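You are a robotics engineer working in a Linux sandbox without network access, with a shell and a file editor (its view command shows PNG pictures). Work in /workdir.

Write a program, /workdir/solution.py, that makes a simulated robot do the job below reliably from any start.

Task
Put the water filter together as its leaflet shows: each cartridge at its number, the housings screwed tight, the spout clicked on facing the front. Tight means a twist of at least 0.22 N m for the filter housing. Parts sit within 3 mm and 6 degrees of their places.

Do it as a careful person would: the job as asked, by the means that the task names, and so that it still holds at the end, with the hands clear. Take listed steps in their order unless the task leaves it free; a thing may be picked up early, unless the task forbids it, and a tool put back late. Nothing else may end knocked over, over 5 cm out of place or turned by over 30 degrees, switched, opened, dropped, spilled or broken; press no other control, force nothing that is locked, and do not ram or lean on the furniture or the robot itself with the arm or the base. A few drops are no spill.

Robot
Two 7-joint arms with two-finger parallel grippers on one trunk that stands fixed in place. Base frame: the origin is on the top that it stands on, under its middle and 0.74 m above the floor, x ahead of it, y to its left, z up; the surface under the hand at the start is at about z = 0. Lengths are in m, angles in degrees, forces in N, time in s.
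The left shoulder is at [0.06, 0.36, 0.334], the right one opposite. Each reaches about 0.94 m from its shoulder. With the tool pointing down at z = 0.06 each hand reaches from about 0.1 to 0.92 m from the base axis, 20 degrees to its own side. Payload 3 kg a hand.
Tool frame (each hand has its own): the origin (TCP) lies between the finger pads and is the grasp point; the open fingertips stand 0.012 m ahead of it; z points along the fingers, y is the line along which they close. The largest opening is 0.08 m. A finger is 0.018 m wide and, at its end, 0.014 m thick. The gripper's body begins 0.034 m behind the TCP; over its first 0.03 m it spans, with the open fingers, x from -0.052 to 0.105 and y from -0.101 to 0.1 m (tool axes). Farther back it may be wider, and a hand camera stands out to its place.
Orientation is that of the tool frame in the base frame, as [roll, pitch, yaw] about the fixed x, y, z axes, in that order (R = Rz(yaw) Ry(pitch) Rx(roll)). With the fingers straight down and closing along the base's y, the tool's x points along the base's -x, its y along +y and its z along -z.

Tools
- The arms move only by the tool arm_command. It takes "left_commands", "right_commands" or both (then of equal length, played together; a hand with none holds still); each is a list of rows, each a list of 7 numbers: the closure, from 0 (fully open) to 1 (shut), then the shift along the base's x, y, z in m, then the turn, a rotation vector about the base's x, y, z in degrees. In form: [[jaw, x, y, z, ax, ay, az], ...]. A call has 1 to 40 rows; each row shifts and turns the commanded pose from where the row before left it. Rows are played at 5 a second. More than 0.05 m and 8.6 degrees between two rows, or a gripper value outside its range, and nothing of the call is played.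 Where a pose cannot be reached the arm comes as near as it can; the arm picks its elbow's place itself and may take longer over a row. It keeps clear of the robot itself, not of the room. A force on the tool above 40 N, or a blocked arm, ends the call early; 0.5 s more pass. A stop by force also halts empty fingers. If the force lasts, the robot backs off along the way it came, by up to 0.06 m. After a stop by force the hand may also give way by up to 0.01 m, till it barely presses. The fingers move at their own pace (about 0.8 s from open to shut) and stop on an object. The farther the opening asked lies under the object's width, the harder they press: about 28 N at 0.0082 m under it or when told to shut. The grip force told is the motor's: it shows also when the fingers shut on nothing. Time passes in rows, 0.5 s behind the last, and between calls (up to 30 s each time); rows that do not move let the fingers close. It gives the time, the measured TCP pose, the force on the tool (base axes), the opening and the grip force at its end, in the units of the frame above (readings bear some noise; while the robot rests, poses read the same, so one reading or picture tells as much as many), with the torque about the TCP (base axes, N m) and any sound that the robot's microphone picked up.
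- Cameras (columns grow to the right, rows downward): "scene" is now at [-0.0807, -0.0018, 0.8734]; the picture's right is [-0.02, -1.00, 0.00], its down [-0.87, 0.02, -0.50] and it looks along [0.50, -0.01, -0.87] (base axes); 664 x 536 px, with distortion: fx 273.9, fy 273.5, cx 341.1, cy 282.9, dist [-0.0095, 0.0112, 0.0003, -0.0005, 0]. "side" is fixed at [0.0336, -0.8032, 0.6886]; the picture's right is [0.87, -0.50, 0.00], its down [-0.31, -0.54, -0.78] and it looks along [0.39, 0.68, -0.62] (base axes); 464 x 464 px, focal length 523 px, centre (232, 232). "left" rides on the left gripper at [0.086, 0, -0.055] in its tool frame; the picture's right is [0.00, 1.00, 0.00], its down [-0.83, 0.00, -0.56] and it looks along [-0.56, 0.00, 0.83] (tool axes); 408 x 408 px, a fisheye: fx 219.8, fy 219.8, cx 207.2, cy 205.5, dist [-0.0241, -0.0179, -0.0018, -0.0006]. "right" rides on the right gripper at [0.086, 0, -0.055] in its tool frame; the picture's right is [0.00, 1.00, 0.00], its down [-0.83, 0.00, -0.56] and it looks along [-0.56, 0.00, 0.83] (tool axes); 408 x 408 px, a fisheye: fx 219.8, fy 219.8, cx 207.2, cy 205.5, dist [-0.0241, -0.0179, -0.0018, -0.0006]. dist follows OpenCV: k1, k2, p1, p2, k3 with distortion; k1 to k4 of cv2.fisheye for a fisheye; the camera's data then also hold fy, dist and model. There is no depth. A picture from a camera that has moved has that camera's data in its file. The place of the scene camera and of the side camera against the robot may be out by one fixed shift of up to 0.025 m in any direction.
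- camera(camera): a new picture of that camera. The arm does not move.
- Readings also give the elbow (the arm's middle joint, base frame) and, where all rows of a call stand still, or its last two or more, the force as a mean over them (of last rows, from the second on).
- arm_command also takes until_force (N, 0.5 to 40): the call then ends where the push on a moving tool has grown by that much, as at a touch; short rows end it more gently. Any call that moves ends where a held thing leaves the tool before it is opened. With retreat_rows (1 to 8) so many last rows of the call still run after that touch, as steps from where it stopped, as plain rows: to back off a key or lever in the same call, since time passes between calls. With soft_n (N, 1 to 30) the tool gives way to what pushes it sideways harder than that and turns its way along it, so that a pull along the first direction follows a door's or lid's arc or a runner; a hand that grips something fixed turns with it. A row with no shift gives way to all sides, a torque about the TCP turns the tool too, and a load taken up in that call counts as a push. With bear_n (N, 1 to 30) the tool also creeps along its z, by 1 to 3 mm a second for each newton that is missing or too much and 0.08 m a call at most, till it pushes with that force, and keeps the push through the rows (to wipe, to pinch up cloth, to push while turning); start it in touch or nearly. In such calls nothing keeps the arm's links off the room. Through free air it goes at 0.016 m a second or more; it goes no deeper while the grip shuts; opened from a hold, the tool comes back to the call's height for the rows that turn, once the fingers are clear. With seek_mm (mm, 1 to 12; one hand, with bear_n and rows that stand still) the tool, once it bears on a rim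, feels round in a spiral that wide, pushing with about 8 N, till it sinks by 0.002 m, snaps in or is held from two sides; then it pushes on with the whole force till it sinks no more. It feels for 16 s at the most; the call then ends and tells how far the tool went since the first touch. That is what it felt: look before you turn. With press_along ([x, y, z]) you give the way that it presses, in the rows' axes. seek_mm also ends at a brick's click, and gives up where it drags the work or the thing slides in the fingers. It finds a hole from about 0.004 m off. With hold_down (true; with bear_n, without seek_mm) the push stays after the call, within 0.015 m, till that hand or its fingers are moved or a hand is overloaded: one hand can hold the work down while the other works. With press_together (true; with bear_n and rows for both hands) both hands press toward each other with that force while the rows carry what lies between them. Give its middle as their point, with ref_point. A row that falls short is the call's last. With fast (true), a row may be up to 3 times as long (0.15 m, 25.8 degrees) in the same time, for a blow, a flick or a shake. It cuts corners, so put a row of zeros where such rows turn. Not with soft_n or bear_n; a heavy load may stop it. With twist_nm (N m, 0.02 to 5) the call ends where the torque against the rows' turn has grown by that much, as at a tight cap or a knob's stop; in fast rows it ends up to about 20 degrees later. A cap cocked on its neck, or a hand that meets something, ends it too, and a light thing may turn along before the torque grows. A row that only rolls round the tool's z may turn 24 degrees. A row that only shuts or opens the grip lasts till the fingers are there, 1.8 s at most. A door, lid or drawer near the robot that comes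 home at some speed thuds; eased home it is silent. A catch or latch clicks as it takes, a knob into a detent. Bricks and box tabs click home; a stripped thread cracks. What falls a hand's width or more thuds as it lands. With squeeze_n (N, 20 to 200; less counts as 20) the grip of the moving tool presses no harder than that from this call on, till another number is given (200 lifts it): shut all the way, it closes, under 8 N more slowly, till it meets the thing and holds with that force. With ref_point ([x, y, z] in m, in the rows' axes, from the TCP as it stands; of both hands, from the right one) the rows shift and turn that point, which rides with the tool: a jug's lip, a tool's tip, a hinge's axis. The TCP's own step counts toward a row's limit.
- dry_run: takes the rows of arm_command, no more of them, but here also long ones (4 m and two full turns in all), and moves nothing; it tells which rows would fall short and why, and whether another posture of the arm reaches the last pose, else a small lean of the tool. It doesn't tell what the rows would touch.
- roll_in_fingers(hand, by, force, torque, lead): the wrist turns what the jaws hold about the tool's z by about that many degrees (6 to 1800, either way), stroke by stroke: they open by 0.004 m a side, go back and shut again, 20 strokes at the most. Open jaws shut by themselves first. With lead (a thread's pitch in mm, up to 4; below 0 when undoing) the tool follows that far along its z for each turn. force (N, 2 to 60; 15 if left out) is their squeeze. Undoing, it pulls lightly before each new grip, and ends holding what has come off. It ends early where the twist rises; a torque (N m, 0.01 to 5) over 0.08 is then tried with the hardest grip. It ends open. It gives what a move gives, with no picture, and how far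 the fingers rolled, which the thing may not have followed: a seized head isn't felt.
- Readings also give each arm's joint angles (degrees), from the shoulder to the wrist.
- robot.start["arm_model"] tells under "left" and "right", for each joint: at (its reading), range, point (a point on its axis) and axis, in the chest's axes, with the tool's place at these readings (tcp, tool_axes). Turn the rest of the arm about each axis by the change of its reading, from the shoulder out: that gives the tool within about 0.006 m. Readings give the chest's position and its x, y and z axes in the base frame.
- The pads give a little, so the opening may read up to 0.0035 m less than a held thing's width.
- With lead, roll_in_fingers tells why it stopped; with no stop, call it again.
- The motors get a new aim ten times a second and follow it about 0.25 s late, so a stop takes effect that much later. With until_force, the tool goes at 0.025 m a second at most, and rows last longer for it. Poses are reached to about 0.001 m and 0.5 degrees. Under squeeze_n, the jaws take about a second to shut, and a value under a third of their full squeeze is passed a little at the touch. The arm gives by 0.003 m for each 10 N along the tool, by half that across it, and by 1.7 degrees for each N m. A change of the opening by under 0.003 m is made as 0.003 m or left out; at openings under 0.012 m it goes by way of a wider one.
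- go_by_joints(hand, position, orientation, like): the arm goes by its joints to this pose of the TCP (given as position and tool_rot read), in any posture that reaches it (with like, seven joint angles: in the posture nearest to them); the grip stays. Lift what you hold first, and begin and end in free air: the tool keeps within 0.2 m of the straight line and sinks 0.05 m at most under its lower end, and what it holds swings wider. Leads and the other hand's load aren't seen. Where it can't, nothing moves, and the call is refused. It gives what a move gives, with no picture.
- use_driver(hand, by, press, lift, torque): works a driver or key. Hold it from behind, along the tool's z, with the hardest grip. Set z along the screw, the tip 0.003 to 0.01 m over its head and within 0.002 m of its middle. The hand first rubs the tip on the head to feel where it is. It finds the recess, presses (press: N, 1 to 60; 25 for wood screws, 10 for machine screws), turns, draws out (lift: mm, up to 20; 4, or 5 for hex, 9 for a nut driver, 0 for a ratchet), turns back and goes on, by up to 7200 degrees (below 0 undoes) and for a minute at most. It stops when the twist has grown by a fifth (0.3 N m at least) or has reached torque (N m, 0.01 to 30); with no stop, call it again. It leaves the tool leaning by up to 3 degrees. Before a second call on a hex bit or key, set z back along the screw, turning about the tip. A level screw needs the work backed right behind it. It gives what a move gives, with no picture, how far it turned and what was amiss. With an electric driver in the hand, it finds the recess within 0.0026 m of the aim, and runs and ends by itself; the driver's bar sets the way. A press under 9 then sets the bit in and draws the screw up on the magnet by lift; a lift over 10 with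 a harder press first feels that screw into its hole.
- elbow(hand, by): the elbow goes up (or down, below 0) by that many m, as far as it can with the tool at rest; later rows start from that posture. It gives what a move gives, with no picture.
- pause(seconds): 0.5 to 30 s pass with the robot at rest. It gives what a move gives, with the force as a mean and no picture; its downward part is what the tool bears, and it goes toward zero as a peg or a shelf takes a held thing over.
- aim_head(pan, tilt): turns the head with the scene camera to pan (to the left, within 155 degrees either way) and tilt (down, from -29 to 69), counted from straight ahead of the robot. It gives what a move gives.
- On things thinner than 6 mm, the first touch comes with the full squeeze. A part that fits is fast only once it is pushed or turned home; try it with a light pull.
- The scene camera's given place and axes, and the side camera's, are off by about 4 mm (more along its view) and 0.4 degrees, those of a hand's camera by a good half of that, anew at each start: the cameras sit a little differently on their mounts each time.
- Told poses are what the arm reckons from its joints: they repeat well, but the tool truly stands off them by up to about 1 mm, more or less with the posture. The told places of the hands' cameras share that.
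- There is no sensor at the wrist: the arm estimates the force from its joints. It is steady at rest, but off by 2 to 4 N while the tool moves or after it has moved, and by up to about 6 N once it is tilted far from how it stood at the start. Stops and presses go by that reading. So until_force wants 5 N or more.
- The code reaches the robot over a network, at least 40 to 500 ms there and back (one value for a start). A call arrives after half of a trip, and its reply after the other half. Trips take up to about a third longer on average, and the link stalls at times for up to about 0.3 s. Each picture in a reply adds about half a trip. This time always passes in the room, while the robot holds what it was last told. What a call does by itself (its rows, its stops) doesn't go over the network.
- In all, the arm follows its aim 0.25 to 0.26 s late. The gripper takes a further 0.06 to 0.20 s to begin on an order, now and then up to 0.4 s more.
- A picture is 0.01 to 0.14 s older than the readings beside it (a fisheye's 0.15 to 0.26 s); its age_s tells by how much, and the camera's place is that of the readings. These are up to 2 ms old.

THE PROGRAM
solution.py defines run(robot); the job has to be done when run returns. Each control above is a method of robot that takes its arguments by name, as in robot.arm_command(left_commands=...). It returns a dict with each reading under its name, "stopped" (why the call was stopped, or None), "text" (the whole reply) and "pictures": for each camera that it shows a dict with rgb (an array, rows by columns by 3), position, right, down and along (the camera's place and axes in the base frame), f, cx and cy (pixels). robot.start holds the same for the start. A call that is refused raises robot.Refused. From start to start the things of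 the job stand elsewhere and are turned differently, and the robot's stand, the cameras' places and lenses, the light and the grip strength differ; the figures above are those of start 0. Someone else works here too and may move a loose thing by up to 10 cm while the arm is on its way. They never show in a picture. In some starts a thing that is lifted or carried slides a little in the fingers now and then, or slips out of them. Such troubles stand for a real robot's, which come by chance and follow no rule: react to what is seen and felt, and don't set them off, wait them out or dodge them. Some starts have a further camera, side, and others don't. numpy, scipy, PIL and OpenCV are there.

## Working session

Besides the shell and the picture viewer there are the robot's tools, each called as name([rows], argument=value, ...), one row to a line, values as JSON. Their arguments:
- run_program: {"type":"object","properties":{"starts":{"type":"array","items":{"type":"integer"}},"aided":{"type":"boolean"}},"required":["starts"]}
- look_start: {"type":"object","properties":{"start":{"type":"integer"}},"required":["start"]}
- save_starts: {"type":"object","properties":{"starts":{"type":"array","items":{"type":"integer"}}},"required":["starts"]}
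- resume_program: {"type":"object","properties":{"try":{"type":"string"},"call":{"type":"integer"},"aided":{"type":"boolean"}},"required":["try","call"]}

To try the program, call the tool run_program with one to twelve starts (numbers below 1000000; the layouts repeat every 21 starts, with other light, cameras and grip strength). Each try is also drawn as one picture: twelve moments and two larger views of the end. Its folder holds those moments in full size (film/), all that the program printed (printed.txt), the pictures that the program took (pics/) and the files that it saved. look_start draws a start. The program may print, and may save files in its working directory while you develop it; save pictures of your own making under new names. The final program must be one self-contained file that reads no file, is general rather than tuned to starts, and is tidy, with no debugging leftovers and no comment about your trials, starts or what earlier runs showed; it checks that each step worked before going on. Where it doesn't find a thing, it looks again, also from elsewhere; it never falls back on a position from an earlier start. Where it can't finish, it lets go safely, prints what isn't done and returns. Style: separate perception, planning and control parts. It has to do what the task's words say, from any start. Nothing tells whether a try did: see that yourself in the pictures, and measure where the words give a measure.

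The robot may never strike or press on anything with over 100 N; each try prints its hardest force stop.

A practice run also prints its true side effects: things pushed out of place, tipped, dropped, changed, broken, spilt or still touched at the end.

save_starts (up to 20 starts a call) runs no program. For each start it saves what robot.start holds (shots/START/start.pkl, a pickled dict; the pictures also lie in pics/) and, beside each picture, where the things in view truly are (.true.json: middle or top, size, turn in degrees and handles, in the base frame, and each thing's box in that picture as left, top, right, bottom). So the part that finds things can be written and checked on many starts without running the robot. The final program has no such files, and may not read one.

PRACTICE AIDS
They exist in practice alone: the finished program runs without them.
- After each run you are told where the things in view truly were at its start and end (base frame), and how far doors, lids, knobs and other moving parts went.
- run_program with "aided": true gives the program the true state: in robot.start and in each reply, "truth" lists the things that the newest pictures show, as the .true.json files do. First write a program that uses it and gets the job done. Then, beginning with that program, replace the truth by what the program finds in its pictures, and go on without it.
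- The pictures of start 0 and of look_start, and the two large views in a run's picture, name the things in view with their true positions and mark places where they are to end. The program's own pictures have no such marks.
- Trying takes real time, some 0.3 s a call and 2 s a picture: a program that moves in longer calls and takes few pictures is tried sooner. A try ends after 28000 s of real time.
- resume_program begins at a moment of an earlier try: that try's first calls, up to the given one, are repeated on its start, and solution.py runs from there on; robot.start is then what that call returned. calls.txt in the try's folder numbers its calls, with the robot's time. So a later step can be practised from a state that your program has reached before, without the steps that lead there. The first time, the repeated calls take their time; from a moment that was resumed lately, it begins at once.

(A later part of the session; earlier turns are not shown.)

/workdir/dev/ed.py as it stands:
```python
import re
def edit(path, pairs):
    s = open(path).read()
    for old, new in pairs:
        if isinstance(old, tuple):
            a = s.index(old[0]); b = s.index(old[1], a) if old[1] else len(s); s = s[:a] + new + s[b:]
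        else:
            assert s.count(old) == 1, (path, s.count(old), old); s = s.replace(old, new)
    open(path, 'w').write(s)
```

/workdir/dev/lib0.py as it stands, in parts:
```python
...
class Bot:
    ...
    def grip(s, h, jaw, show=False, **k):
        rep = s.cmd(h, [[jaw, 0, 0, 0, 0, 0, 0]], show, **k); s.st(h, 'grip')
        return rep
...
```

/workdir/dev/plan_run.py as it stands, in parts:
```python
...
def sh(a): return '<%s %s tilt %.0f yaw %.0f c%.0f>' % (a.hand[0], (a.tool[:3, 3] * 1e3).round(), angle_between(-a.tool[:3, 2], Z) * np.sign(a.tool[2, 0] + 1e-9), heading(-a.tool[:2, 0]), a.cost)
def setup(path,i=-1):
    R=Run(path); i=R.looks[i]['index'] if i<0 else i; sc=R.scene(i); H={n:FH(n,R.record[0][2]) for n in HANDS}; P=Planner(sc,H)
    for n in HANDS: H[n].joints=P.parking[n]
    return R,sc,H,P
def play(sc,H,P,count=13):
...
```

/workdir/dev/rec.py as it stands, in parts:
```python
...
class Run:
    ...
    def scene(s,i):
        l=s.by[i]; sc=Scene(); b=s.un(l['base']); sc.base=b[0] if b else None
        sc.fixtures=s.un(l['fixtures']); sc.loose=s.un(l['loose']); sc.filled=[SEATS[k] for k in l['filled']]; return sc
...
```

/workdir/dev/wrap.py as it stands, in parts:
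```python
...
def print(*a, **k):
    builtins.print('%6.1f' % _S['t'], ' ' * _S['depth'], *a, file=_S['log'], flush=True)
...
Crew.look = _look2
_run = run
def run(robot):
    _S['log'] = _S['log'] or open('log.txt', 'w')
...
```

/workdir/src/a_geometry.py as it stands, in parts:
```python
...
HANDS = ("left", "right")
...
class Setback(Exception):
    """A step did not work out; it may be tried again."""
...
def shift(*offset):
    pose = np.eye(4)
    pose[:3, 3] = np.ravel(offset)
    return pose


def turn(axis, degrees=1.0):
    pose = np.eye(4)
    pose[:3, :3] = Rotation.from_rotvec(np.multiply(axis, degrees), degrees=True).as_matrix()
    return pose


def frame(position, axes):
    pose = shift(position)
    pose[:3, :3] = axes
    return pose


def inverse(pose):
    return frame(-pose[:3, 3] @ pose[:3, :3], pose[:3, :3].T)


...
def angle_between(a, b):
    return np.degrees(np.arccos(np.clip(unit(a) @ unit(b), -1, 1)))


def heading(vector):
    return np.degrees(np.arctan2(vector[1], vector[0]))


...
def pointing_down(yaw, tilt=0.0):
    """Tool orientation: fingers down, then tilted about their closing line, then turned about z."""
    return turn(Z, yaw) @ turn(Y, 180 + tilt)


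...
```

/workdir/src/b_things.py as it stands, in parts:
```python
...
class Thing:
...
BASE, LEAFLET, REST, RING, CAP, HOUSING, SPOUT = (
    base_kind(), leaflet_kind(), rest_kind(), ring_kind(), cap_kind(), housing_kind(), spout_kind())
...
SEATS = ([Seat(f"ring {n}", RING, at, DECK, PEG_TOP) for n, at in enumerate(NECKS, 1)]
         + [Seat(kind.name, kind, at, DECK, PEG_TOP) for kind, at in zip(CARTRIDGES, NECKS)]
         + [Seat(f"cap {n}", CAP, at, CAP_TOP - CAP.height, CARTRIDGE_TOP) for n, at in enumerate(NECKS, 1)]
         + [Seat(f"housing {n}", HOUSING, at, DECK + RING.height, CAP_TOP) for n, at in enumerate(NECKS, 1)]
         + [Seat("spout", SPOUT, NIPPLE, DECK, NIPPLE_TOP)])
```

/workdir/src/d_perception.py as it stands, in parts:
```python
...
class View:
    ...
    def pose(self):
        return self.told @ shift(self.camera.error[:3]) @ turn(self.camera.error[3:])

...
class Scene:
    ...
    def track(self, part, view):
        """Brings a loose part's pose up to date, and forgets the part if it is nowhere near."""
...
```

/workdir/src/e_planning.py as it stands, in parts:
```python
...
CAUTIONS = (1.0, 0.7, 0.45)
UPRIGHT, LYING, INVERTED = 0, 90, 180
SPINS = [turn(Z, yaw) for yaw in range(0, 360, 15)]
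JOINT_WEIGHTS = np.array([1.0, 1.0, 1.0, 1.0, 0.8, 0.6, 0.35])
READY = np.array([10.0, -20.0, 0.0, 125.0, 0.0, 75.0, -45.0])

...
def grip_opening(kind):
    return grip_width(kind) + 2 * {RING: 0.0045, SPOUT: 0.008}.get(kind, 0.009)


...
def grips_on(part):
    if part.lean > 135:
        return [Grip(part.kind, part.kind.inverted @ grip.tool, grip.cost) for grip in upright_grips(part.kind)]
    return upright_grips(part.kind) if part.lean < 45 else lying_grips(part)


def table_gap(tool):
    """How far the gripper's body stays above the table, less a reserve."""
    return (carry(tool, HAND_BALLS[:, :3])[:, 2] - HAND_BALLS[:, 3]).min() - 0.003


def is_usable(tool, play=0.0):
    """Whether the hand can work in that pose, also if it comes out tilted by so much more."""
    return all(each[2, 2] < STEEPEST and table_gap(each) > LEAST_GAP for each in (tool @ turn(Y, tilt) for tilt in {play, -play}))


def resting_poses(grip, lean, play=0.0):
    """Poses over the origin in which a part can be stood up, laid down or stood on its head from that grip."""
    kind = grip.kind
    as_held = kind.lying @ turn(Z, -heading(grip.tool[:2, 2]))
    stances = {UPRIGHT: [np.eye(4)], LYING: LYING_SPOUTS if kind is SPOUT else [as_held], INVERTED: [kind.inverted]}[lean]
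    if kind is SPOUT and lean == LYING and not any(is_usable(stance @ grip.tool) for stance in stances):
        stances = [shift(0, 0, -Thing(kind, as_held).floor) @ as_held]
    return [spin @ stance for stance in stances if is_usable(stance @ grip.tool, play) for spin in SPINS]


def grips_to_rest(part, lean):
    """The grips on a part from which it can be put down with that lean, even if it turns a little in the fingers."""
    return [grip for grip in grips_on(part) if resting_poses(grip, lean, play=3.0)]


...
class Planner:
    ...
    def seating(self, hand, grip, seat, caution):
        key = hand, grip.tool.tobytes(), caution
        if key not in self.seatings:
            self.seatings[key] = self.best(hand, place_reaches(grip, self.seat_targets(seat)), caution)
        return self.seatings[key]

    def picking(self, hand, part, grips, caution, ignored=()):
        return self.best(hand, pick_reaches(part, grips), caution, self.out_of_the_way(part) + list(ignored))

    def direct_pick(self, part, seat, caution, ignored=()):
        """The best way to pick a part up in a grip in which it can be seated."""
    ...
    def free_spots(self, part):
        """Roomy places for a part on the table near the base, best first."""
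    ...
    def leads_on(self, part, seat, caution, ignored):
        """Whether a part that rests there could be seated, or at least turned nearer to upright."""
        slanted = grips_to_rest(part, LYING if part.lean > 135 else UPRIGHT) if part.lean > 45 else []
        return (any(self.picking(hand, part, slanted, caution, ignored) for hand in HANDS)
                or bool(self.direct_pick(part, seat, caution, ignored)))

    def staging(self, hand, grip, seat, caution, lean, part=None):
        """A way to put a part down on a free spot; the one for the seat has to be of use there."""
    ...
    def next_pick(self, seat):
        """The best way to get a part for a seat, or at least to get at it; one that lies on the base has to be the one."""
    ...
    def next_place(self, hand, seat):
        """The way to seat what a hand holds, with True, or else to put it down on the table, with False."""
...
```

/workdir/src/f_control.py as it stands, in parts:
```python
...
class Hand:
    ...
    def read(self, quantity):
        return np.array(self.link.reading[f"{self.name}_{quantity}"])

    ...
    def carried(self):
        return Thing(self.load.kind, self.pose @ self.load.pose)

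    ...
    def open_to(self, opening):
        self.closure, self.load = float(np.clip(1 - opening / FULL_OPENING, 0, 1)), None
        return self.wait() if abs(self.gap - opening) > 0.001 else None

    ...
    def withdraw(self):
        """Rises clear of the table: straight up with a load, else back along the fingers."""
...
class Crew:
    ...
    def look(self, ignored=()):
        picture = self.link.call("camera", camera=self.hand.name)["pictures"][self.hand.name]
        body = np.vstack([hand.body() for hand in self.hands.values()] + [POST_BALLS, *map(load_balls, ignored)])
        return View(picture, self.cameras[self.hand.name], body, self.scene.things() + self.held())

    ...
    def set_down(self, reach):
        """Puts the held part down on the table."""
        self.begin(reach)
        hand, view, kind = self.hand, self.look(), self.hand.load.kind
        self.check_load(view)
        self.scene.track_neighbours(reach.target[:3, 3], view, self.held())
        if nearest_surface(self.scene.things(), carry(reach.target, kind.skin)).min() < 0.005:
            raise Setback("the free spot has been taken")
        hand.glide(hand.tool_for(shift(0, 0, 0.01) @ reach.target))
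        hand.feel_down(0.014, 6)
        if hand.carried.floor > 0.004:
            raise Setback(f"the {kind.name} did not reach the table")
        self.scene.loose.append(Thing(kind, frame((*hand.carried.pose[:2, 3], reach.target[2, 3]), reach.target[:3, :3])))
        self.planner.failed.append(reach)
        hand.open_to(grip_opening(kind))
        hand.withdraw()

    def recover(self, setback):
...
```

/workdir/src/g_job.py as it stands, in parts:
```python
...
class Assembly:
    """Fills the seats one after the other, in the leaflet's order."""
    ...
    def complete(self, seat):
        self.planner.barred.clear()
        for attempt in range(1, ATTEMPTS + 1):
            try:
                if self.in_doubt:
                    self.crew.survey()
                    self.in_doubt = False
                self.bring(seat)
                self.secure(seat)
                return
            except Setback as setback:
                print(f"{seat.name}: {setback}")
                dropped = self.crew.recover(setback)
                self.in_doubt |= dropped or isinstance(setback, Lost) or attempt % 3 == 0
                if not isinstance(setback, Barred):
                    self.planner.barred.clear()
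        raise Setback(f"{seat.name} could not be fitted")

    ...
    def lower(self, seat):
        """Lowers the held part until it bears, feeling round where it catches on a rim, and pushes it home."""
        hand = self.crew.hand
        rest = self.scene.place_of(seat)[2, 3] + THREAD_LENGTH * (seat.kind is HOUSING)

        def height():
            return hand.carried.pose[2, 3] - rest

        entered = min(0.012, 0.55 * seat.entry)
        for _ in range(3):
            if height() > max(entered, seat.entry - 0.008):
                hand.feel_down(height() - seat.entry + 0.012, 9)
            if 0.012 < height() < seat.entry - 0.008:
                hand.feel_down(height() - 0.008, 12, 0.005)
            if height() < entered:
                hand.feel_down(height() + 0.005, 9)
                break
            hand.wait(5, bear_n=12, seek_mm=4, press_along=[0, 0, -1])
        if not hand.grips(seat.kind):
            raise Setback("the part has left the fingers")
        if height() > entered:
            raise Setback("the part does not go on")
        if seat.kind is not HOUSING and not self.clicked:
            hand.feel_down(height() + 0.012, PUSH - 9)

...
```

```bash
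cd /workdir; sed -n 300,600p src/d_perception.py; cat dev/plan_run.py
```

```text
        for attitudes in attitudes_of(kind):
            stances = [shift(z * Z - attitude[:3, :3] @ points.mean(0)) @ attitude
                       for z in heights[level] + np.arange(-8, 9) * CELL for attitude in attitudes]
            stances = [stance for stance in stances if Thing(kind, stance).floor > -0.004]
            yield from near.guesses(kind, stances, known, 1) if stances else []

    def fittest(self, guesses, known):
        """The few of many guesses whose edges the nearest views bear out best."""
        found = [fit(guess, sorted(self.views, key=lambda view: length(view.pose[:3, 3] - guess.middle))[:3],
                     known, ON_TABLE, 0.008, stride=3) for guess in guesses if is_possible(guess, known)]
        return [thing for thing, _ in sorted(found, key=lambda pair: -pair[1])[:10]]

    def on_deck(self, kind, known):
        """Guesses for a pale thing that lies on the base, where only its edges give it away."""
        spots = carry(known[0].pose, grid(np.linspace(-0.048, 0.048, 7), BODY_MIDDLE + np.linspace(-0.152, 0.152, 20), DECK))
        yaws = range(0, 180 if kind.symmetric else 360, 22)
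        return self.fittest([Thing(kind, shift(spot) @ turn(Z, yaw) @ kind.lying) for spot in spots for yaw in yaws], known)

    def askew(self, kind, known, unseen):
        """Judged guesses for a fallen thing that does not rest plainly on the table. They count a little less."""
        if kind is SPOUT:
            raised = [turn(Z, yaw) @ kind.lying @ turn(Z, roll) for yaw in range(0, 360, 12) for roll in (0, 40, -40)]
            guesses = self.fittest(self.guesses(kind, raised, known, 12), known)
        else:
            guesses = list(self.leaning(kind, known))
        if unseen and kind.colours[0][0] in PALE:
            guesses += self.on_deck(kind, known)
        if kind is SPOUT:
            guesses = self.fittest([Thing(kind, guess.pose @ turn(Z, roll)) for guess in guesses for roll in range(0, 360, 20)], known)
        found = [judged(fit(guess, self.views, known, ASKEW, 0.008)[0], self.views, known, ASKEW, 0.004) for guess in guesses]
        return [(0.75 * merit, thing) for merit, thing in found]

    def find(self, kind, known, expected=None, fallen=False):
        """The thing of that kind that the views bear out best, or None. An expected one is given some preference."""
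        def possible(judgements):
            return [(merit, thing) for merit, thing in judgements if is_possible(thing, known)]

        count = 4 if kind.colours[0][0] in PALE else 2
        guesses = [guess for stances in stances_of(kind, fallen) for guess in self.guesses(kind, stances, known, count)]
        guesses += [guess.reversed() for guess in guesses if kind is HOUSING and 45 < guess.lean < 135]
        found = possible(judged(guess, self.views, known, ON_TABLE, 0.008) for guess in guesses)
        if best_of(found):
            found += possible(judged(guess, self.views, known, ON_TABLE, 0.004) for guess in nudged(best_of(found)))
        if expected:
            merit, thing = judged(expected, self.views, known, ON_TABLE, 0.004)
            found.append((1.5 * merit, thing))
        if fallen and len(self.views) > 2 and not best_of(found, BEYOND_DOUBT):
            found += possible(self.askew(kind, known, unseen=not best_of(found, SURE_MERIT)))
        thing = best_of(found)
        return thing.reversed() if thing and fallen and is_reversed(thing, self.views, known) else thing


def stances_of(kind, fallen):
    """Groups of poses, with the middle over the origin, in which a thing may rest; a fallen one has more of them."""
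    def spun(pose, yaws):
        return [turn(Z, yaw) @ pose for yaw in yaws]

    if kind in (BASE, LEAFLET):
        return [spun(np.eye(4), range(-30, 31, 3))]
    if kind is REST:
        return [spun(np.eye(4), range(-90, 90, 4))]
    if kind is SPOUT:
        return [spun(pose, range(0, 360, 12)) for pose in [np.eye(4)] + LYING_SPOUTS]
    floors = (0, REST_TOP, DECK) if fallen or kind is RING else (0,)
    ends = [np.eye(4)] + [kind.inverted] * (kind is HOUSING and fallen)
    standing = [[shift(0, 0, floor) @ end] for floor in floors for end in ends]
    return standing if kind is RING or kind is CAP and not fallen else standing + [spun(kind.lying, range(0, 360, 12))]


def attitudes_of(kind):
    """Orientations of a round thing, in groups of the same lean."""
    return [[turn(Z, yaw) @ turn(Y, lean) for yaw in np.linspace(0, 360, int(18 * np.sin(np.radians(lean))) + 2)[1:]]
            for lean in range(0, 181 if kind is HOUSING else 91, 15)]


def is_reversed(thing, views, known):
    """Whether a part that has the same outline either way round shows its top where its foot was taken to be."""
    if thing.kind is CAP:
        return sum(hollow_on_top(thing, view, known) for view in views) > 0
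    return thing.kind in CARTRIDGES and number_near_foot(thing, views, known)


def hollow_on_top(cap, view, known):
    """A vote, the stronger the closer the view, by the dark inner wall that shows within the rim of a cap's open end."""
    eye = carry(inverse(cap.pose), view.pose[:3, 3])
    face = (eye[2] > 0) * CAP.height * Z
    far_side = ring_of(36)[ring_of(36) @ unit(eye * (1, 1, 0)) < 0.1]
    points = carry(cap.pose, np.multiply.outer(CAP_RIM + CAP_HOLLOW, far_side) + face)
    shown = view.shows(points.reshape(-1, 3), known).reshape(points.shape[:2]).all(0)
    if shown.sum() < 6 or length(eye - face) > 0.3 or abs(unit(eye - face)[2]) < 0.3:
        return 0.0
    shades = np.log(view.sample(view.rgb[..., 0], view.project(points[:, shown])) + 0.05)
    hollow = np.median(shades[:len(CAP_RIM)].max(0) - shades[len(CAP_RIM):].min(0)) > 0.08
    return (1 if hollow == (eye[2] > 0) else -1) / length(eye) ** 2


def number_near_foot(thing, views, known):
    """Whether a cartridge's printed number, which sits nearer to its top, shows nearer to its foot."""
    spokes, steps = ring_of(60), []
    for view, levels in itertools.product(views, (NUMBER_TOP, thing.kind.height - NUMBER_TOP)):
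        points = carry(thing.pose, spokes * thing.kind.radius + levels[:, None, None] * Z)
        sight = view.pose[:3, 3] - points
        usable = (np.sum(unit(sight) * (spokes @ thing.pose[:3, :3].T), -1) > 0.3) & (length(sight) < 0.35)
        usable &= view.shows(points.reshape(-1, 3), known).reshape(usable.shape)
        shades = np.log(view.sample(view.rgb.mean(-1), view.project(points)) + 0.05)
        bends = np.abs(np.roll(shades, 2, 1) - 2 * shades + np.roll(shades, -2, 1))
        steps.append(bends[usable & np.roll(usable, 2, 1) & np.roll(usable, -2, 1)])
    upper, lower = np.concatenate(steps[::2]), np.concatenate(steps[1::2])
    return min(len(upper), len(lower)) > 20 and lower.mean() > 1.5 * upper.mean() + 0.02


def nudged(thing):
    """Other starts for a fit, which may otherwise hang on a highlight or a shadow."""
    return [Thing(thing.kind, shift(0.005 * spoke) @ thing.pose) for spoke in ring_of(4)]


def is_possible(thing, known):
    """Whether a thing would be clear of the known ones, with something to rest on or to lean against."""
    points = np.maximum(carry(thing.pose, thing.kind.flesh), (-np.inf, -np.inf, 0.006))
    if thing.kind is not LEAFLET and nearest_surface(known + POST, points).min() < -0.003:
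        return False
    if thing.floor < 0.008 and not thing.is_askew:
        return True
    balls = load_balls(thing)
    return (nearest_surface(known + POST, balls[:, :3]) - balls[:, 3]).min() < 0.007


def judged(guess, views, known, spread, doubt, pivot=None):
    """The merit of a guess once it is fitted, from 0 to 1, and the fitted thing.

    Colour helps to search the table for a grey thing but says little from close by; there its edges count twice.
    """
    thing, support = fit(guess, views, known, spread, doubt, pivot)
    if spread != ON_TABLE and thing.kind.colours[0][0] in PALE:
        return support ** 2, thing
    score, sight = colour_score(thing, views, known)
    return max(score, 0) * support * ramp(sight, 0.1, 0.4), thing


def best_of(judgements, least=LEAST_MERIT):
    merit, thing = max(judgements, key=lambda pair: pair[0], default=(0.0, None))
    return thing if merit > least else None


def find_in_hand(load, tool, view):
    """A held part's pose in the tool's frame, as the hand's own camera shows it, or None."""
    if load.kind is RING:
        slides, spread, pivot = RING_SLIDES, RING_IN_HAND, tool @ shift(load.middle * (1, 0, 1))
    else:
        foot, axis = load.pose[:3, 3], unit(load.pose[:3, 2] * (1, 0, 1))
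        slides, spread = SLIDES + ([] if load.kind.symmetric else [turn(Z, 10), turn(Z, -10)]), IN_HAND
        pivot = tool @ frame(foot - axis * (foot @ axis), np.c_[np.cross(Y, axis), Y, axis])
    found = [judged(Thing(load.kind, pivot @ slide @ inverse(pivot) @ tool @ load.pose), [view], [], spread, 0.003, pivot)
             for slide in slides]
    thing = best_of(found + [(1.3 * found[0][0], found[0][1])])
    return thing and Thing(load.kind, inverse(tool) @ thing.pose)


def is_in_hand(load, tool, view):
    """Whether the hand's own camera shows a part just there in the tool's frame."""
    return judged(Thing(load.kind, tool @ load.pose), [view], [], ON_SEAT[:2] + (0.001, 2.0, 2.0, 1.0), 0.002)[0] > 0.4


class Scene:
    """What stands on the table, as far as the pictures have shown it."""

    def __init__(self):
        self.base, self.fixtures, self.loose, self.filled, self.fallen = None, [], [], [], set()

    def place_of(self, seat):
        return self.base.pose @ seat.pose

    def mounted(self, but=None):
        return [Thing(seat.kind, self.place_of(seat)) for seat in self.filled if seat is not but]

    def things(self, but=None):
        if not self.base:
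            return []
        return [thing for thing in [self.base] + self.fixtures + self.loose if thing is not but] + self.mounted(but)

    def find_fixtures(self, views):
        sweep = Sweep(views)
        base = sweep.find(BASE, [], self.base)
        leaflet = base and sweep.find(LEAFLET, [base])
        if not leaflet:
            raise Lost("the base and its leaflet were not seen")
        self.base, self.fixtures = base, [leaflet]

    def calibrate(self, camera, views):
        """Finds how a camera sits on its hand, from views of the base from several sides."""
        for doubt in (0.008, 0.003):
            self.base, _ = fit(self.base, views, self.mounted(), ON_TABLE, doubt, camera=camera)

    def find_parts(self, views, held):
        """Looks for all parts that are neither mounted nor held, the surest colours first. Tells whether any is missing."""
        self.find_fixtures(views)
        sweep, self.loose = Sweep(views), []
        self.fixtures += filter(None, [sweep.find(REST, self.things())])
        wanted = [seat.kind for seat in SEATS if seat not in self.filled]
        for kind in held:
            wanted.remove(kind)
        for kind in sorted(wanted, key=SEARCH_ORDER.index):
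            part = sweep.find(kind, self.things(), fallen=kind in self.fallen)
            seats = [seat for seat in self.open_seats() if seat.kind is kind and kind in self.fallen
                     and (sits_on(part, self.place_of(seat)) if part else self.inspect(seat, views))]
            if seats:
                self.filled.append(seats[0])
            elif part:
                self.loose.append(part)
        return len(self.loose) + len(self.filled) + len(held) < len(SEATS)

    def strays(self, before):
        """The places of those parts of a kind that has been dropped which are not where one was before."""
        return [part.middle for part in self.loose if part.kind in self.fallen
                and all(length(part.middle - old.middle) > 0.015 for old in before if old.kind is part.kind)]

    def open_seats(self):
        """The seats on which a falling part could have come to rest as it should."""
        empty = [seat for seat in SEATS if seat not in self.filled]
        return [seat for seat in empty if seat.kind is empty[0].kind]

    def track(self, part, view):
        """Brings a loose part's pose up to date, and forgets the part if it is nowhere near."""
        others, spread, fallen = self.things(but=part), PROPPED if part.is_askew else AT_REST, part.kind in self.fallen
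        found = (best_of([judged(guess, [view], others, spread, 0.004) for guess in [part] + nudged(part)], SURE_MERIT)
                 or Sweep([view], part.middle, 0.13).find(part.kind, others, part, fallen))
        if not found:
            self.loose.remove(part)
            raise Lost(f"the {part.kind.name} is no longer where it was")
        part.pose = (found.reversed() if fallen and is_reversed(found, [view], others) else found).pose

    def track_neighbours(self, middle, view, held=()):
        """Follows the loose parts around a place if they have plainly left their spots."""
        for part in self.loose:
            others = self.things(but=part) + list(held)
            if length(part.middle - middle) < 0.25:
                score, sight = colour_score(part, [view], others)
                if sight > 0.6 and score < 0.15:
                    found = Sweep([view], part.middle, 0.13).find(part.kind, others, part)
                    part.pose = found.pose if found else part.pose

    def track_base(self, view, held=()):
        """Brings the base's pose up to date, if enough of it is in sight."""
        others = self.things(but=self.base) + list(held)
        if len(visible_edges(self.base, view, others)[0]) >= 25:
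            base, support = fit(self.base, [view], others, BASE_AT_REST, 0.003)
            if support < 0.35:
                raise Lost("the base is not where it was")
            self.base = base

    def inspect(self, seat, views):
        """The part on a seat, with its pose in the seat's frame, or None if there is none."""
        place = self.place_of(seat)
        guesses = [Thing(seat.kind, place @ stance) for stance in stances_on(seat)]
        thing = best_of([judged(guess, views, self.things(but=seat), ON_SEAT, 0.003) for guess in guesses])
        return thing and Thing(seat.kind, inverse(place) @ thing.pose)


def sits_on(part, place):
    """Whether a part has come to rest on a seat so that it only needs working down."""
    x, y, z = carry(inverse(place), part.middle) - part.kind.middle
    return np.hypot(x, y) < 0.007 and -0.004 < z < 0.02 and part.lean < (35 if part.kind is RING else 12)


def stances_on(seat):
    """Poses, in a seat's frame, in which a part may have come to rest on it."""
    if seat.kind is RING:
        cocked = shift(0, 0, 0.0095) @ turn(Y, 20) @ shift(-RING.middle)
        return [np.eye(4), shift(0, 0, NECK_TOP - DECK)] + [turn(Z, yaw) @ cocked for yaw in range(0, 360, 45)]
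    return [shift(0, 0, height) @ turn(Z, yaw) for height in (0, 0.006, 0.012) for yaw in (0, 8, -8)]


# the planner on a scene that a run has recorded:  plan_run.py run [look index | -1] [seat count]
exec(open('/workdir/dev/rec.py').read())
class FH:
    def __init__(s,n,start): s.arm=Arm(n,start); s.load=None; s.gap=0.05; s.name=n
def sh(a): return '<%s %s tilt %.0f yaw %.0f c%.0f>' % (a.hand[0], (a.tool[:3, 3] * 1e3).round(), angle_between(-a.tool[:3, 2], Z) * np.sign(a.tool[2, 0] + 1e-9), heading(-a.tool[:2, 0]), a.cost)
def setup(path,i=-1):
    R=Run(path); i=R.looks[i]['index'] if i<0 else i; sc=R.scene(i); H={n:FH(n,R.record[0][2]) for n in HANDS}; P=Planner(sc,H)
    for n in HANDS: H[n].joints=P.parking[n]
    return R,sc,H,P
def play(sc,H,P,count=13):
    for seat in [s for s in SEATS if s not in sc.filled][:count]:
        t0=time.time(); line=[]
        try:
            for k in range(5):
                r=P.next_pick(seat); h=H[r.hand]
                for n in HANDS:
                    if n!=r.hand: H[n].joints=P.parking[n]
                n1=len(P.route(r.hand,r.joints)); h.joints=r.joints; sc.loose.remove(r.part); h.load=Thing(r.part.kind,inverse(r.grip.tool))
                p,seated=P.next_place(r.hand,seat); n2=len(P.route(r.hand,p.joints)); h.joints=p.joints; h.load=None
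                line.append('%s%s %s%d -> %s%d'%(r.part.kind.name,' LYING' if r.part.lean>45 else '',sh(r),n1,sh(p),n2))
                if seated: break
                sc.loose.append(Thing(r.part.kind,p.target)); line[-1]+=" STAGED" if p.target[2,2]>0.5 else " RELAID"
        except Setback as e: line.append('FAIL %s'%e); [setattr(h,'load',None) for h in H.values()]
        sc.filled.append(seat)
        print('  ',seat.name,'%.1fs'%(time.time()-t0),'\n        '.join(line),flush=True)
if __name__=='__main__' and len(sys.argv)>1:
    R,sc,H,P=setup(sys.argv[1],int(sys.argv[2]) if len(sys.argv)>2 else -1); play(sc,H,P,int(sys.argv[3]) if len(sys.argv)>3 else 13)
```

```bash
cd /workdir; cat > dev/q35.py <<'E'
import sys; sys.argv=sys.argv[:1]
exec(open('/workdir/dev/plan_run.py').read())
part=Thing(CAP,shift(0.5,-0.1,0)@CAP.inverted)
for g in grips_on(part):
    tool=part.pose@g.tool
    print('tilt %.0f'%(angle_between(-tool[:3,2],Z)*np.sign(tool[2,0]+1e-9)),'z %.1f'%(tool[2,3]*1e3),'gap %.1f'%(table_gap(tool)*1e3),is_usable(tool),[len(resting_poses(g,l,p)) for l in (0,90,180) for p in (0,3)])
    as_held=CAP.lying@turn(Z,-heading(g.tool[:2,2])); t=as_held@g.tool
    print('     laid: tilt %.0f z %.1f gap %.1f'%(angle_between(-t[:3,2],Z)*np.sign(t[2,0]+1e-9),t[2,3]*1e3,table_gap(t)*1e3), t[2,2])
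print()
for z in (0.012,0.015,0.02,0.025):
  print(z,[ (tl,round(table_gap(shift(0,0,z)@pointing_down(0,tl))*1e3,1)) for tl in (-70,-65,-60,-55,-50,-45,-40,-35,-30,30,35,40,45,50,55,60,65,70)])
E
OPENBLAS_NUM_THREADS=1 timeout 100 python3 dev/q35.py
```

```text
tilt 0 z 14.5 gap 44.5 True [0, 0, 0, 0, 24, 24]
     laid: tilt 90 z 19.7 gap -66.7 4.885339367793265e-17
tilt 15 z 16.4 gap 42.0 True [0, 0, 0, 0, 24, 24]
     laid: tilt -75 z 21.4 gap -77.6 -0.2588190451025206
tilt -15 z 16.4 gap 27.8 True [0, 0, 0, 0, 24, 24]
     laid: tilt 75 z 21.4 gap -20.2 -0.2588190451025208
tilt 28 z 17.3 gap 29.8 True [0, 0, 0, 0, 24, 24]
     laid: tilt -62 z 22.8 gap -55.5 -0.46947156278589075
tilt -28 z 17.3 gap 3.6 True [0, 0, 0, 0, 24, 0]
     laid: tilt 62 z 22.8 gap -4.1 -0.46947156278589053
tilt 38 z 17.5 gap 18.8 True [0, 0, 0, 0, 24, 24]
     laid: tilt -52 z 23.7 gap -36.6 -0.6156614753256581
tilt -38 z 17.5 gap -15.9 False [0, 0, 24, 24, 0, 0]
     laid: tilt 52 z 23.7 gap 8.6 -0.6156614753256582
tilt 48 z 17.2 gap 6.9 True [0, 0, 0, 0, 24, 24]
     laid: tilt -42 z 24.5 gap -16.7 -0.7431448254773942
tilt -48 z 17.2 gap -35.6 False [0, 0, 24, 24, 0, 0]
     laid: tilt 42 z 24.5 gap 21.2 -0.7431448254773941

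0.012 [(-70, np.float64(-79.4)), (-65, np.float64(-71.3)), (-60, np.float64(-62.8)), (-55, np.float64(-53.8)), (-50, np.float64(-44.6)), (-45, np.float64(-35.0)), (-40, np.float64(-25.3)), (-35, np.float64(-15.5)), (-30, np.float64(-5.7)), (30, np.float64(22.3)), (35, np.float64(16.7)), (40, np.float64(11.0)), (45, np.float64(5.2)), (50, np.float64(-0.7)), (55, np.float64(-6.6)), (60, np.float64(-12.5)), (65, np.float64(-18.3)), (70, np.float64(-24.1))]
0.015 [(-70, np.float64(-76.4)), (-65, np.float64(-68.3)), (-60, np.float64(-59.8)), (-55, np.float64(-50.8)), (-50, np.float64(-41.6)), (-45, np.float64(-32.0)), (-40, np.float64(-22.3)), (-35, np.float64(-12.5)), (-30, np.float64(-2.7)), (30, np.float64(25.3)), (35, np.float64(19.7)), (40, np.float64(14.0)), (45, np.float64(8.2)), (50, np.float64(2.3)), (55, np.float64(-3.6)), (60, np.float64(-9.5)), (65, np.float64(-15.3)), (70, np.float64(-21.1))]
0.02 [(-70, np.float64(-71.4)), (-65, np.float64(-63.3)), (-60, np.float64(-54.8)), (-55, np.float64(-45.8)), (-50, np.float64(-36.6)), (-45, np.float64(-27.0)), (-40, np.float64(-17.3)), (-35, np.float64(-7.5)), (-30, np.float64(2.3)), (30, np.float64(30.3)), (35, np.float64(24.7)), (40, np.float64(19.0)), (45, np.float64(13.2)), (50, np.float64(7.3)), (55, np.float64(1.4)), (60, np.float64(-4.5)), (65, np.float64(-10.3)), (70, np.float64(-16.1))]
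0.025 [(-70, np.float64(-66.4)), (-65, np.float64(-58.3)), (-60, np.float64(-49.8)), (-55, np.float64(-40.8)), (-50, np.float64(-31.6)), (-45, np.float64(-22.0)), (-40, np.float64(-12.3)), (-35, np.float64(-2.5)), (-30, np.float64(7.3)), (30, np.float64(35.3)), (35, np.float64(29.7)), (40, np.float64(24.0)), (45, np.float64(18.2)), (50, np.float64(12.3)), (55, np.float64(6.4)), (60, np.float64(0.5)), (65, np.float64(-5.3)), (70, np.float64(-11.1))]
```

```bash
cd /workdir; cat > /tmp/e.py <<'E'
exec(open('/workdir/dev/ed.py').read())
edit('src/e_planning.py',[
('''    if kind is SPOUT and lean == LYING and not any(is_usable(stance @ grip.tool) for stance in stances):
        stances = [shift(0, 0, -Thing(kind, as_held).floor) @ as_held]
''','''    if lean == LYING and not any(is_usable(stance @ grip.tool, play) for stance in stances):
        tipped = [turn(Y, tip) @ as_held for tip in SETTLING_TIPS.get(kind, ())]
        stances = [shift(0, 0, -Thing(kind, stance).floor) @ stance for stance in tipped]
'''),
('''UPRIGHT, LYING, INVERTED = 0, 90, 180
''','''UPRIGHT, LYING, INVERTED = 0, 90, 180
# Where the hand cannot get low enough, these parts may be let go on their side tipped by so much; they settle by themselves.
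SETTLING_TIPS = {SPOUT: (0,), CAP: (9, -9)}
'''),
])
edit('src/f_control.py',[
('''        self.scene.loose.append(Thing(kind, frame((*hand.carried.pose[:2, 3], reach.target[2, 3]), reach.target[:3, :3])))
        self.planner.failed.append(reach)
        hand.open_to(grip_opening(kind))
        hand.withdraw()
''','''        part = Thing(kind, frame((*hand.carried.pose[:2, 3], reach.target[2, 3]), reach.target[:3, :3]))
        self.scene.loose.append(part)
        self.planner.failed.append(reach)
        hand.open_to(grip_opening(kind))
        hand.withdraw()
        self.scene.track(part, self.look())
'''),
])
E
python3 /tmp/e.py; OPENBLAS_NUM_THREADS=1 timeout 500 python3 dev/q34.py 042_start14:1870:cap 042_start14:2235:cap
```

```text
042_start14:1870:cap in base [ 141.741 -171.897    6.996] lean 180 head 112
   spout <r [497. -23.  52.] tilt 0 yaw -29 c230> -> <r [180.  80.  52.] tilt 0 yaw 75 c87> lean 0 1s
   cap <l [512. -96.  17.] tilt -28 yaw -105 c371> -> <l [362. 446.  25.] tilt 53 yaw 75 c159> lean 99 9s
   cap <l [356. 426.  23.] tilt 54 yaw -105 c358> -> <l [372.  69. 142.] tilt -45 yaw 135 c133> seated 4s
042_start14:2235:cap in base [50.283 50.084 44.996] lean 180 head 48
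   cap <l [422. 124.  55.] tilt -28 yaw -150 c389> -> <l [362. 446.  25.] tilt 53 yaw 75 c161> lean 99 12s
   cap <l [356. 426.  23.] tilt 54 yaw -105 c363> -> <l [373. -14. 142.] tilt -45 yaw -135 c136> seated 5s
```

```bash
cd /workdir; cat > /tmp/e.py <<'E'
exec(open('/workdir/dev/ed.py').read())
edit('src/g_job.py',[
('''        if height() > entered:
            raise Setback("the part does not go on")
''','''        if height() > entered:
            self.scene.fallen.add(seat.kind)
            raise Setback("the part does not go on")
'''),
])
E
python3 /tmp/e.py; cat > dev/q36.py <<'E'
import sys; A=sys.argv[1:]; sys.argv=sys.argv[:1]
exec(open('/workdir/dev/plan_run.py').read())
for run in A:
    R=Run('runs/'+run); idx=[l['index'] for l in R.looks if l['survey']==1 and l['stack'] and l['stack'][-1].startswith('survey')]; nxt=[l['index'] for l in R.looks if l['index']>idx[-1]][0]; del R
    R,sc,H,P=setup('runs/'+run,nxt); print(run); play(sc,H,P); del R
E
(OPENBLAS_NUM_THREADS=1 timeout 560 python3 dev/q36.py 041_start1 041_start12 041_start4 > /tmp/p1.txt 2>&1 &  OPENBLAS_NUM_THREADS=1 timeout 560 python3 dev/q36.py 041_start6 037_start2 037_start5 > /tmp/p2.txt 2>&1; wait); grep -hE "^0|FAIL|LYING|STAGED|RELAID|Error|Trace" /tmp/p1.txt /tmp/p2.txt | cut -c1-170
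```

```text
041_start1
   housing 3 4.7s housing LYING <r [ 226. -121.   28.] tilt 46 yaw -8 c267>1 -> <r [322.  31. 131.] tilt -45 yaw 159 c90>2
   spout 6.1s spout LYING <l [435.  52.  20.] tilt 10 yaw -141 c169>1 -> <l [502. -97.  20.] tilt 10 yaw 30 c121>1 RELAID
        spout LYING <r [505. -97.  19.] tilt -28 yaw -150 c594>1 -> <r [ 502. -107.   37.] tilt 66 yaw -75 c252>1 STAGED
041_start12
   housing 3 4.5s housing LYING <r [ 336. -227.   28.] tilt 45 yaw -21 c199>1 -> <r [321. -70. 131.] tilt -45 yaw 135 c102>1
   spout 4.9s spout LYING <r [429. -91.  19.] tilt -28 yaw 125 c295>1 -> <r [ 325. -285.   37.] tilt 66 yaw -45 c185>1 STAGED
041_start4
   cap 3 10.3s housing <r [ 304. -313.   91.] tilt 28 yaw 15 c166>1 -> <r [161.  60.  91.] tilt 28 yaw -0 c93>1 STAGED
   housing 3 5.1s housing LYING <r [ 436. -174.   28.] tilt 36 yaw 99 c462>1 -> <r [ 321. -120.  131.] tilt -55 yaw 144 c106>2
041_start6
   housing 3 4.5s housing LYING <r [ 460. -177.   29.] tilt 24 yaw 92 c251>1 -> <r [322. -70. 130.] tilt -66 yaw 150 c106>2
   spout 9.4s spout LYING <l [489. -37.  20.] tilt -10 yaw -81 c305>1 -> <l [ 323. -279.   20.] tilt -10 yaw 180 c141>1 RELAID
        spout LYING <r [ 326. -280.   19.] tilt -28 yaw -180 c262>1 -> <r [ 478. -227.   37.] tilt 66 yaw -105 c243>1 STAGED
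037_start2
   housing 3 13.8s housing LYING <l [ 339. -211.   29.] tilt -0 yaw -71 c157>1 -> <l [ 319. -275.   29.] tilt 0 yaw -75 c113>1 RELAID
        housing LYING <r [ 311. -245.   28.] tilt 35 yaw 105 c317>1 -> <r [272. -69. 131.] tilt -55 yaw 165 c119>2
   spout 5.3s spout LYING <l [432. -34.  20.] tilt -10 yaw -93 c312>1 -> <l [ 321. -277.   20.] tilt -10 yaw -135 c113>1 RELAID
        spout LYING <r [ 324. -276.   19.] tilt -28 yaw -135 c271>1 -> <r [ 323. -286.   37.] tilt 66 yaw -60 c223>1 STAGED
037_start5
   housing 3 57.7s housing LYING <r [ 523. -206.   29.] tilt 9 yaw 15 c223>1 -> <r [161.  85.  29.] tilt 0 yaw 75 c102>2 RELAID
        housing LYING <r [161.  85.  29.] tilt 0 yaw 75 c88>1 -> <r [161.  85.  29.] tilt 0 yaw 75 c94>1 RELAID
        housing LYING <r [161.  85.  29.] tilt 0 yaw 75 c88>1 -> <r [161.  85.  29.] tilt 0 yaw 75 c94>1 RELAID
        housing LYING <r [161.  85.  29.] tilt 0 yaw 75 c88>1 -> <r [161.  85.  29.] tilt 0 yaw 75 c94>1 RELAID
        housing LYING <r [161.  85.  29.] tilt 0 yaw 75 c88>1 -> <r [161.  85.  29.] tilt 0 yaw 75 c94>1 RELAID
```

```bash
cd /workdir; cat > dev/q37.py <<'E'
import sys; A=sys.argv[1:]; sys.argv=sys.argv[:1]
exec(open('/workdir/dev/plan_run.py').read())
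run='037_start5'
R=Run('runs/'+run); idx=[l['index'] for l in R.looks if l['survey']==1 and l['stack'] and l['stack'][-1].startswith('survey')]; nxt=[l['index'] for l in R.looks if l['index']>idx[-1]][0]; del R
R,sc,H,P=setup('runs/'+run,nxt)
part=[p for p in sc.loose if p.kind is HOUSING and p.lean>45][0]
print(part.middle,heading(part.pose[:2,2]),sc.base.middle,[(t.kind.name,t.middle) for t in sc.fixtures])
sc.loose=[part]+[p for p in sc.loose if p.kind is SPOUT]; sc.filled=SEATS[:11]; seat=SEATS[11]
r=P.next_pick(seat); print(sh(r)); h=H[r.hand]; h.joints=r.joints; sc.loose.remove(r.part); h.load=Thing(r.part.kind,inverse(r.grip.tool))
p,seated=P.next_place(r.hand,seat); print(sh(p),seated); h.load=None; h.joints=p.joints
part=Thing(HOUSING,p.target); sc.loose.append(part); print(part.middle,heading(part.pose[:2,2]))
for c in CAUTIONS:
    P.seatings={}
    d=P.direct_pick(part,seat,c); print(c,'direct',d and sh(d))
    gs=grips_to_rest(part,UPRIGHT); print(len(gs))
    for hand in HANDS:
        k=P.picking(hand,part,gs,c); print('  ',hand,k and sh(k))
        if k:
            s=P.staging(hand,k.grip,seat,c,UPRIGHT,part); print('     stage',s and sh(s)); s=P.seating(hand,k.grip,seat,c); print('     seat',s and sh(s))
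print(P.free_spots(part))
E
OPENBLAS_NUM_THREADS=1 timeout 500 python3 dev/q37.py; grep -a "next_pick\|next_place" runs/037_start5/log.txt | tail -8 | cut -c1-150
```

```text
[ 0.517 -0.207  0.026] 14.806368248426523 [ 0.32  -0.028  0.03 ] [('leaflet', array([0.546, 0.067, 0.133])), ('rest', array([0.399, 0.198, 0.009]))]
<r [ 523. -206.   29.] tilt 9 yaw 15 c225>
<r [161.  85.  29.] tilt 0 yaw 75 c102> False
[0.16  0.08  0.026] 75.0
1.0 direct None
27
   left <l [169. 114.  29.] tilt -24 yaw -105 c416>
     stage None
     seat None
   right None
0.7 direct None
27
   left <l [169. 114.  29.] tilt -24 yaw -105 c416>
     stage None
     seat None
   right None
0.45 direct None
27
   left <l [169. 114.  29.] tilt -24 yaw -105 c416>
     stage None
     seat None
   right None
[array([ 0.16, -0.08,  0.  ]), array([0.16, 0.08, 0.  ]), array([ 0.48, -0.28,  0.  ]), array([0.16, 0.  , 0.  ]), array([ 0.34, -0.34,  0.  ]), array([ 0.42, -0.34,  0.  ])]
 905.9   = next_place <right [161.7  86.   29. ] tilt 0 yaw 75 cost 84 q [ 36.   0.  41. 145.  -1.  35.   2.]> False (4.5s)
 919.4   = next_pick <left [169.  114.3  28.7] tilt 24 yaw 75 cost 357 q [-114.   18.  137.  166. -154.  -26. -104.]> (10.8s)
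 959.5   = next_pick <right [138.1  92.7  29. ] tilt -0 yaw 75 cost 170 q [ 24.  -0.  56. 145.   1.  36.   5.]> (12.4s)
 990.4   = next_place <right [165.8  58.5  30.2] tilt -2 yaw -15 cost 148 q [ 46.  -4.  31. 150.   1.  34.  91.]> False (5.1s)
1008.0   = next_pick <right [193.9  50.9  28.7] tilt 26 yaw -11 cost 525 q [ 49.  -5.   7. 150.  41.  42.  36.]> (3.8s)
1025.0   = next_place <right [ 323.  -118.6  130.4] tilt -66 yaw 146 cost 133 q [  44.   -1.  -27.  141.   45.   93. -150.]> True (0.1s)
1174.5   = next_pick <right [ 498.8 -133.    50.8] tilt 40 yaw -98 cost 417 q [  2.  -6.   1. 150.  61.  46.  53.]> (1.9s)
1194.1   = next_place <right [ 323.8 -183.7   90.3] tilt 41 yaw -36 cost 81 q [ 10. -16.   7. 154.  35.  73.  33.]> True (0.0s)
```

```bash
cd /workdir; cat > /tmp/e.py <<'E'
exec(open('/workdir/dev/ed.py').read())
edit('src/e_planning.py',[
('''        slanted = grips_to_rest(part, LYING if part.lean > 135 else UPRIGHT) if part.lean > 45 else []
        return (any(self.picking(hand, part, slanted, caution, ignored) for hand in HANDS)
                or bool(self.direct_pick(part, seat, caution, ignored)))
''','''        lean = LYING if part.lean > 135 else UPRIGHT
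        picks = (self.picking(hand, part, grips_to_rest(part, lean), caution, ignored) for hand in HANDS if part.lean > 45)
        return (any(pick and self.staging(pick.hand, pick.grip, None, caution, lean, part) for pick in picks)
                or bool(self.direct_pick(part, seat, caution, ignored)))
'''),
])
E
python3 /tmp/e.py; (OPENBLAS_NUM_THREADS=1 timeout 560 python3 dev/q36.py 041_start1 041_start12 041_start4 037_start0 > /tmp/p1.txt 2>&1 &  OPENBLAS_NUM_THREADS=1 timeout 560 python3 dev/q36.py 037_start5 041_start6 037_start2 037_start10  > /tmp/p2.txt 2>&1; wait); grep -hE "^0|FAIL|LYING|STAGED|RELAID|Error|Trace" /tmp/p1.txt /tmp/p2.txt | cut -c1-170
```

```text
041_start1
   housing 3 4.5s housing LYING <r [ 226. -121.   28.] tilt 46 yaw -8 c267>1 -> <r [322.  31. 131.] tilt -45 yaw 159 c90>2
   spout 7.2s spout LYING <l [435.  52.  20.] tilt 10 yaw -141 c169>1 -> <l [502. -97.  20.] tilt 10 yaw 30 c121>1 RELAID
        spout LYING <r [505. -97.  19.] tilt -28 yaw -150 c594>1 -> <r [ 502. -107.   37.] tilt 66 yaw -75 c252>1 STAGED
041_start12
   housing 3 4.6s housing LYING <r [ 336. -227.   28.] tilt 45 yaw -21 c199>1 -> <r [321. -70. 131.] tilt -45 yaw 135 c102>1
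   spout 4.7s spout LYING <r [429. -91.  19.] tilt -28 yaw 125 c295>1 -> <r [ 325. -285.   37.] tilt 66 yaw -45 c185>1 STAGED
041_start4
   cap 3 9.5s housing <r [ 304. -313.   91.] tilt 28 yaw 15 c166>1 -> <r [161.  60.  91.] tilt 28 yaw -0 c93>1 STAGED
   housing 3 4.7s housing LYING <r [ 436. -174.   28.] tilt 36 yaw 99 c462>1 -> <r [ 321. -120.  131.] tilt -55 yaw 144 c106>2
037_start0
   housing 2 5.5s housing LYING <r [ 434. -368.   28.] tilt 45 yaw -44 c218>2 -> <r [370. -80. 131.] tilt -45 yaw 120 c139>1
037_start5
   housing 3 25.5s housing LYING <r [ 523. -206.   29.] tilt 9 yaw 15 c223>1 -> <r [ 484. -276.   29.] tilt 0 yaw 45 c61>1 RELAID
        housing LYING <r [ 505. -255.   29.] tilt 24 yaw 45 c285>2 -> <r [ 322. -120.  130.] tilt -66 yaw 144 c110>2
041_start6
   housing 3 4.9s housing LYING <r [ 460. -177.   29.] tilt 24 yaw 92 c251>1 -> <r [322. -70. 130.] tilt -66 yaw 150 c106>2
   spout 12.0s spout LYING <l [489. -37.  20.] tilt -10 yaw -81 c305>1 -> <l [ 323. -279.   20.] tilt -10 yaw 180 c141>1 RELAID
        spout LYING <r [ 326. -280.   19.] tilt -28 yaw -180 c262>1 -> <r [ 478. -227.   37.] tilt 66 yaw -105 c243>1 STAGED
037_start2
   housing 3 13.3s housing LYING <l [ 339. -211.   29.] tilt -0 yaw -71 c157>1 -> <l [ 319. -275.   29.] tilt 0 yaw -75 c113>1 RELAID
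        housing LYING <r [ 311. -245.   28.] tilt 35 yaw 105 c317>1 -> <r [272. -69. 131.] tilt -55 yaw 165 c119>2
   spout 5.8s spout LYING <l [432. -34.  20.] tilt -10 yaw -93 c312>1 -> <l [ 321. -277.   20.] tilt -10 yaw -135 c113>1 RELAID
        spout LYING <r [ 324. -276.   19.] tilt -28 yaw -135 c271>1 -> <r [ 323. -286.   37.] tilt 66 yaw -60 c223>1 STAGED
037_start10
   housing 3 4.9s housing LYING <r [ 370. -229.   28.] tilt 46 yaw -120 c367>1 -> <r [320. -20. 131.] tilt -45 yaw 126 c116>1
```

```bash
cd /workdir; cat > /tmp/e.py <<'E'
exec(open('/workdir/dev/ed.py').read())
edit('src/g_job.py',[
('''    except Setback as setback:
        print(f"Stopped: {setback}")
''','''    except Exception as trouble:
        print(f"Stopped: {trouble!r}")
'''),
])
edit('dev/wrap.py',[
('''_run = run
''','''_carry_out = Assembly.carry_out
def _carry_out2(s):
    try: _carry_out(s)
    except Setback: raise
    except Exception: print(traceback.format_exc()); raise
Assembly.carry_out = _carry_out2
_run = run
'''),
])
E
python3 /tmp/e.py; ./build.sh dev/wrap.py; rm -rf /tmp/src_043; cp -r src /tmp/src_043; df -h /workdir | tail -1; du -sh runs; cat dev/events.sh dev/brief.sh
```

```text
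2432 solution.py
/dev/vda        252G  5.6G   76G   7% /
4.0G	runs
#!/bin/bash
# setbacks and outcomes only
for r in "$@"; do echo "== $r"; grep -E "^ *[0-9.]+ +((ring|cartridge|cap|housing) [123]|spout|Stopped|Not done|Clearing up|The water)[:  ]|Traceback|Error|heard.*(thud|crack)" $r/log.txt | grep -v "^ *[0-9.]* *[>=]" | sed -E "s/ +/ /g; s/stopped( in row [0-9]+)? \((left|right) hand\): //; s/; the commanded.*//; s/^( [0-9.]+) \. (#[0-9]+).*(thud|crack).*/\1 \2 \3/" | cut -c1-${W:-150}; done
#!/bin/bash
# the log without the single calls, but with stops
grep -vE '^ *[0-9.]+ +\. #' "$1/log.txt" | sed -E 's/ q \[[^]]*\]//; s/ +/ /g' | grep -vE "> (pick_up|insert|secure|lower)|track_base" | cut -c1-${2:-170}
```

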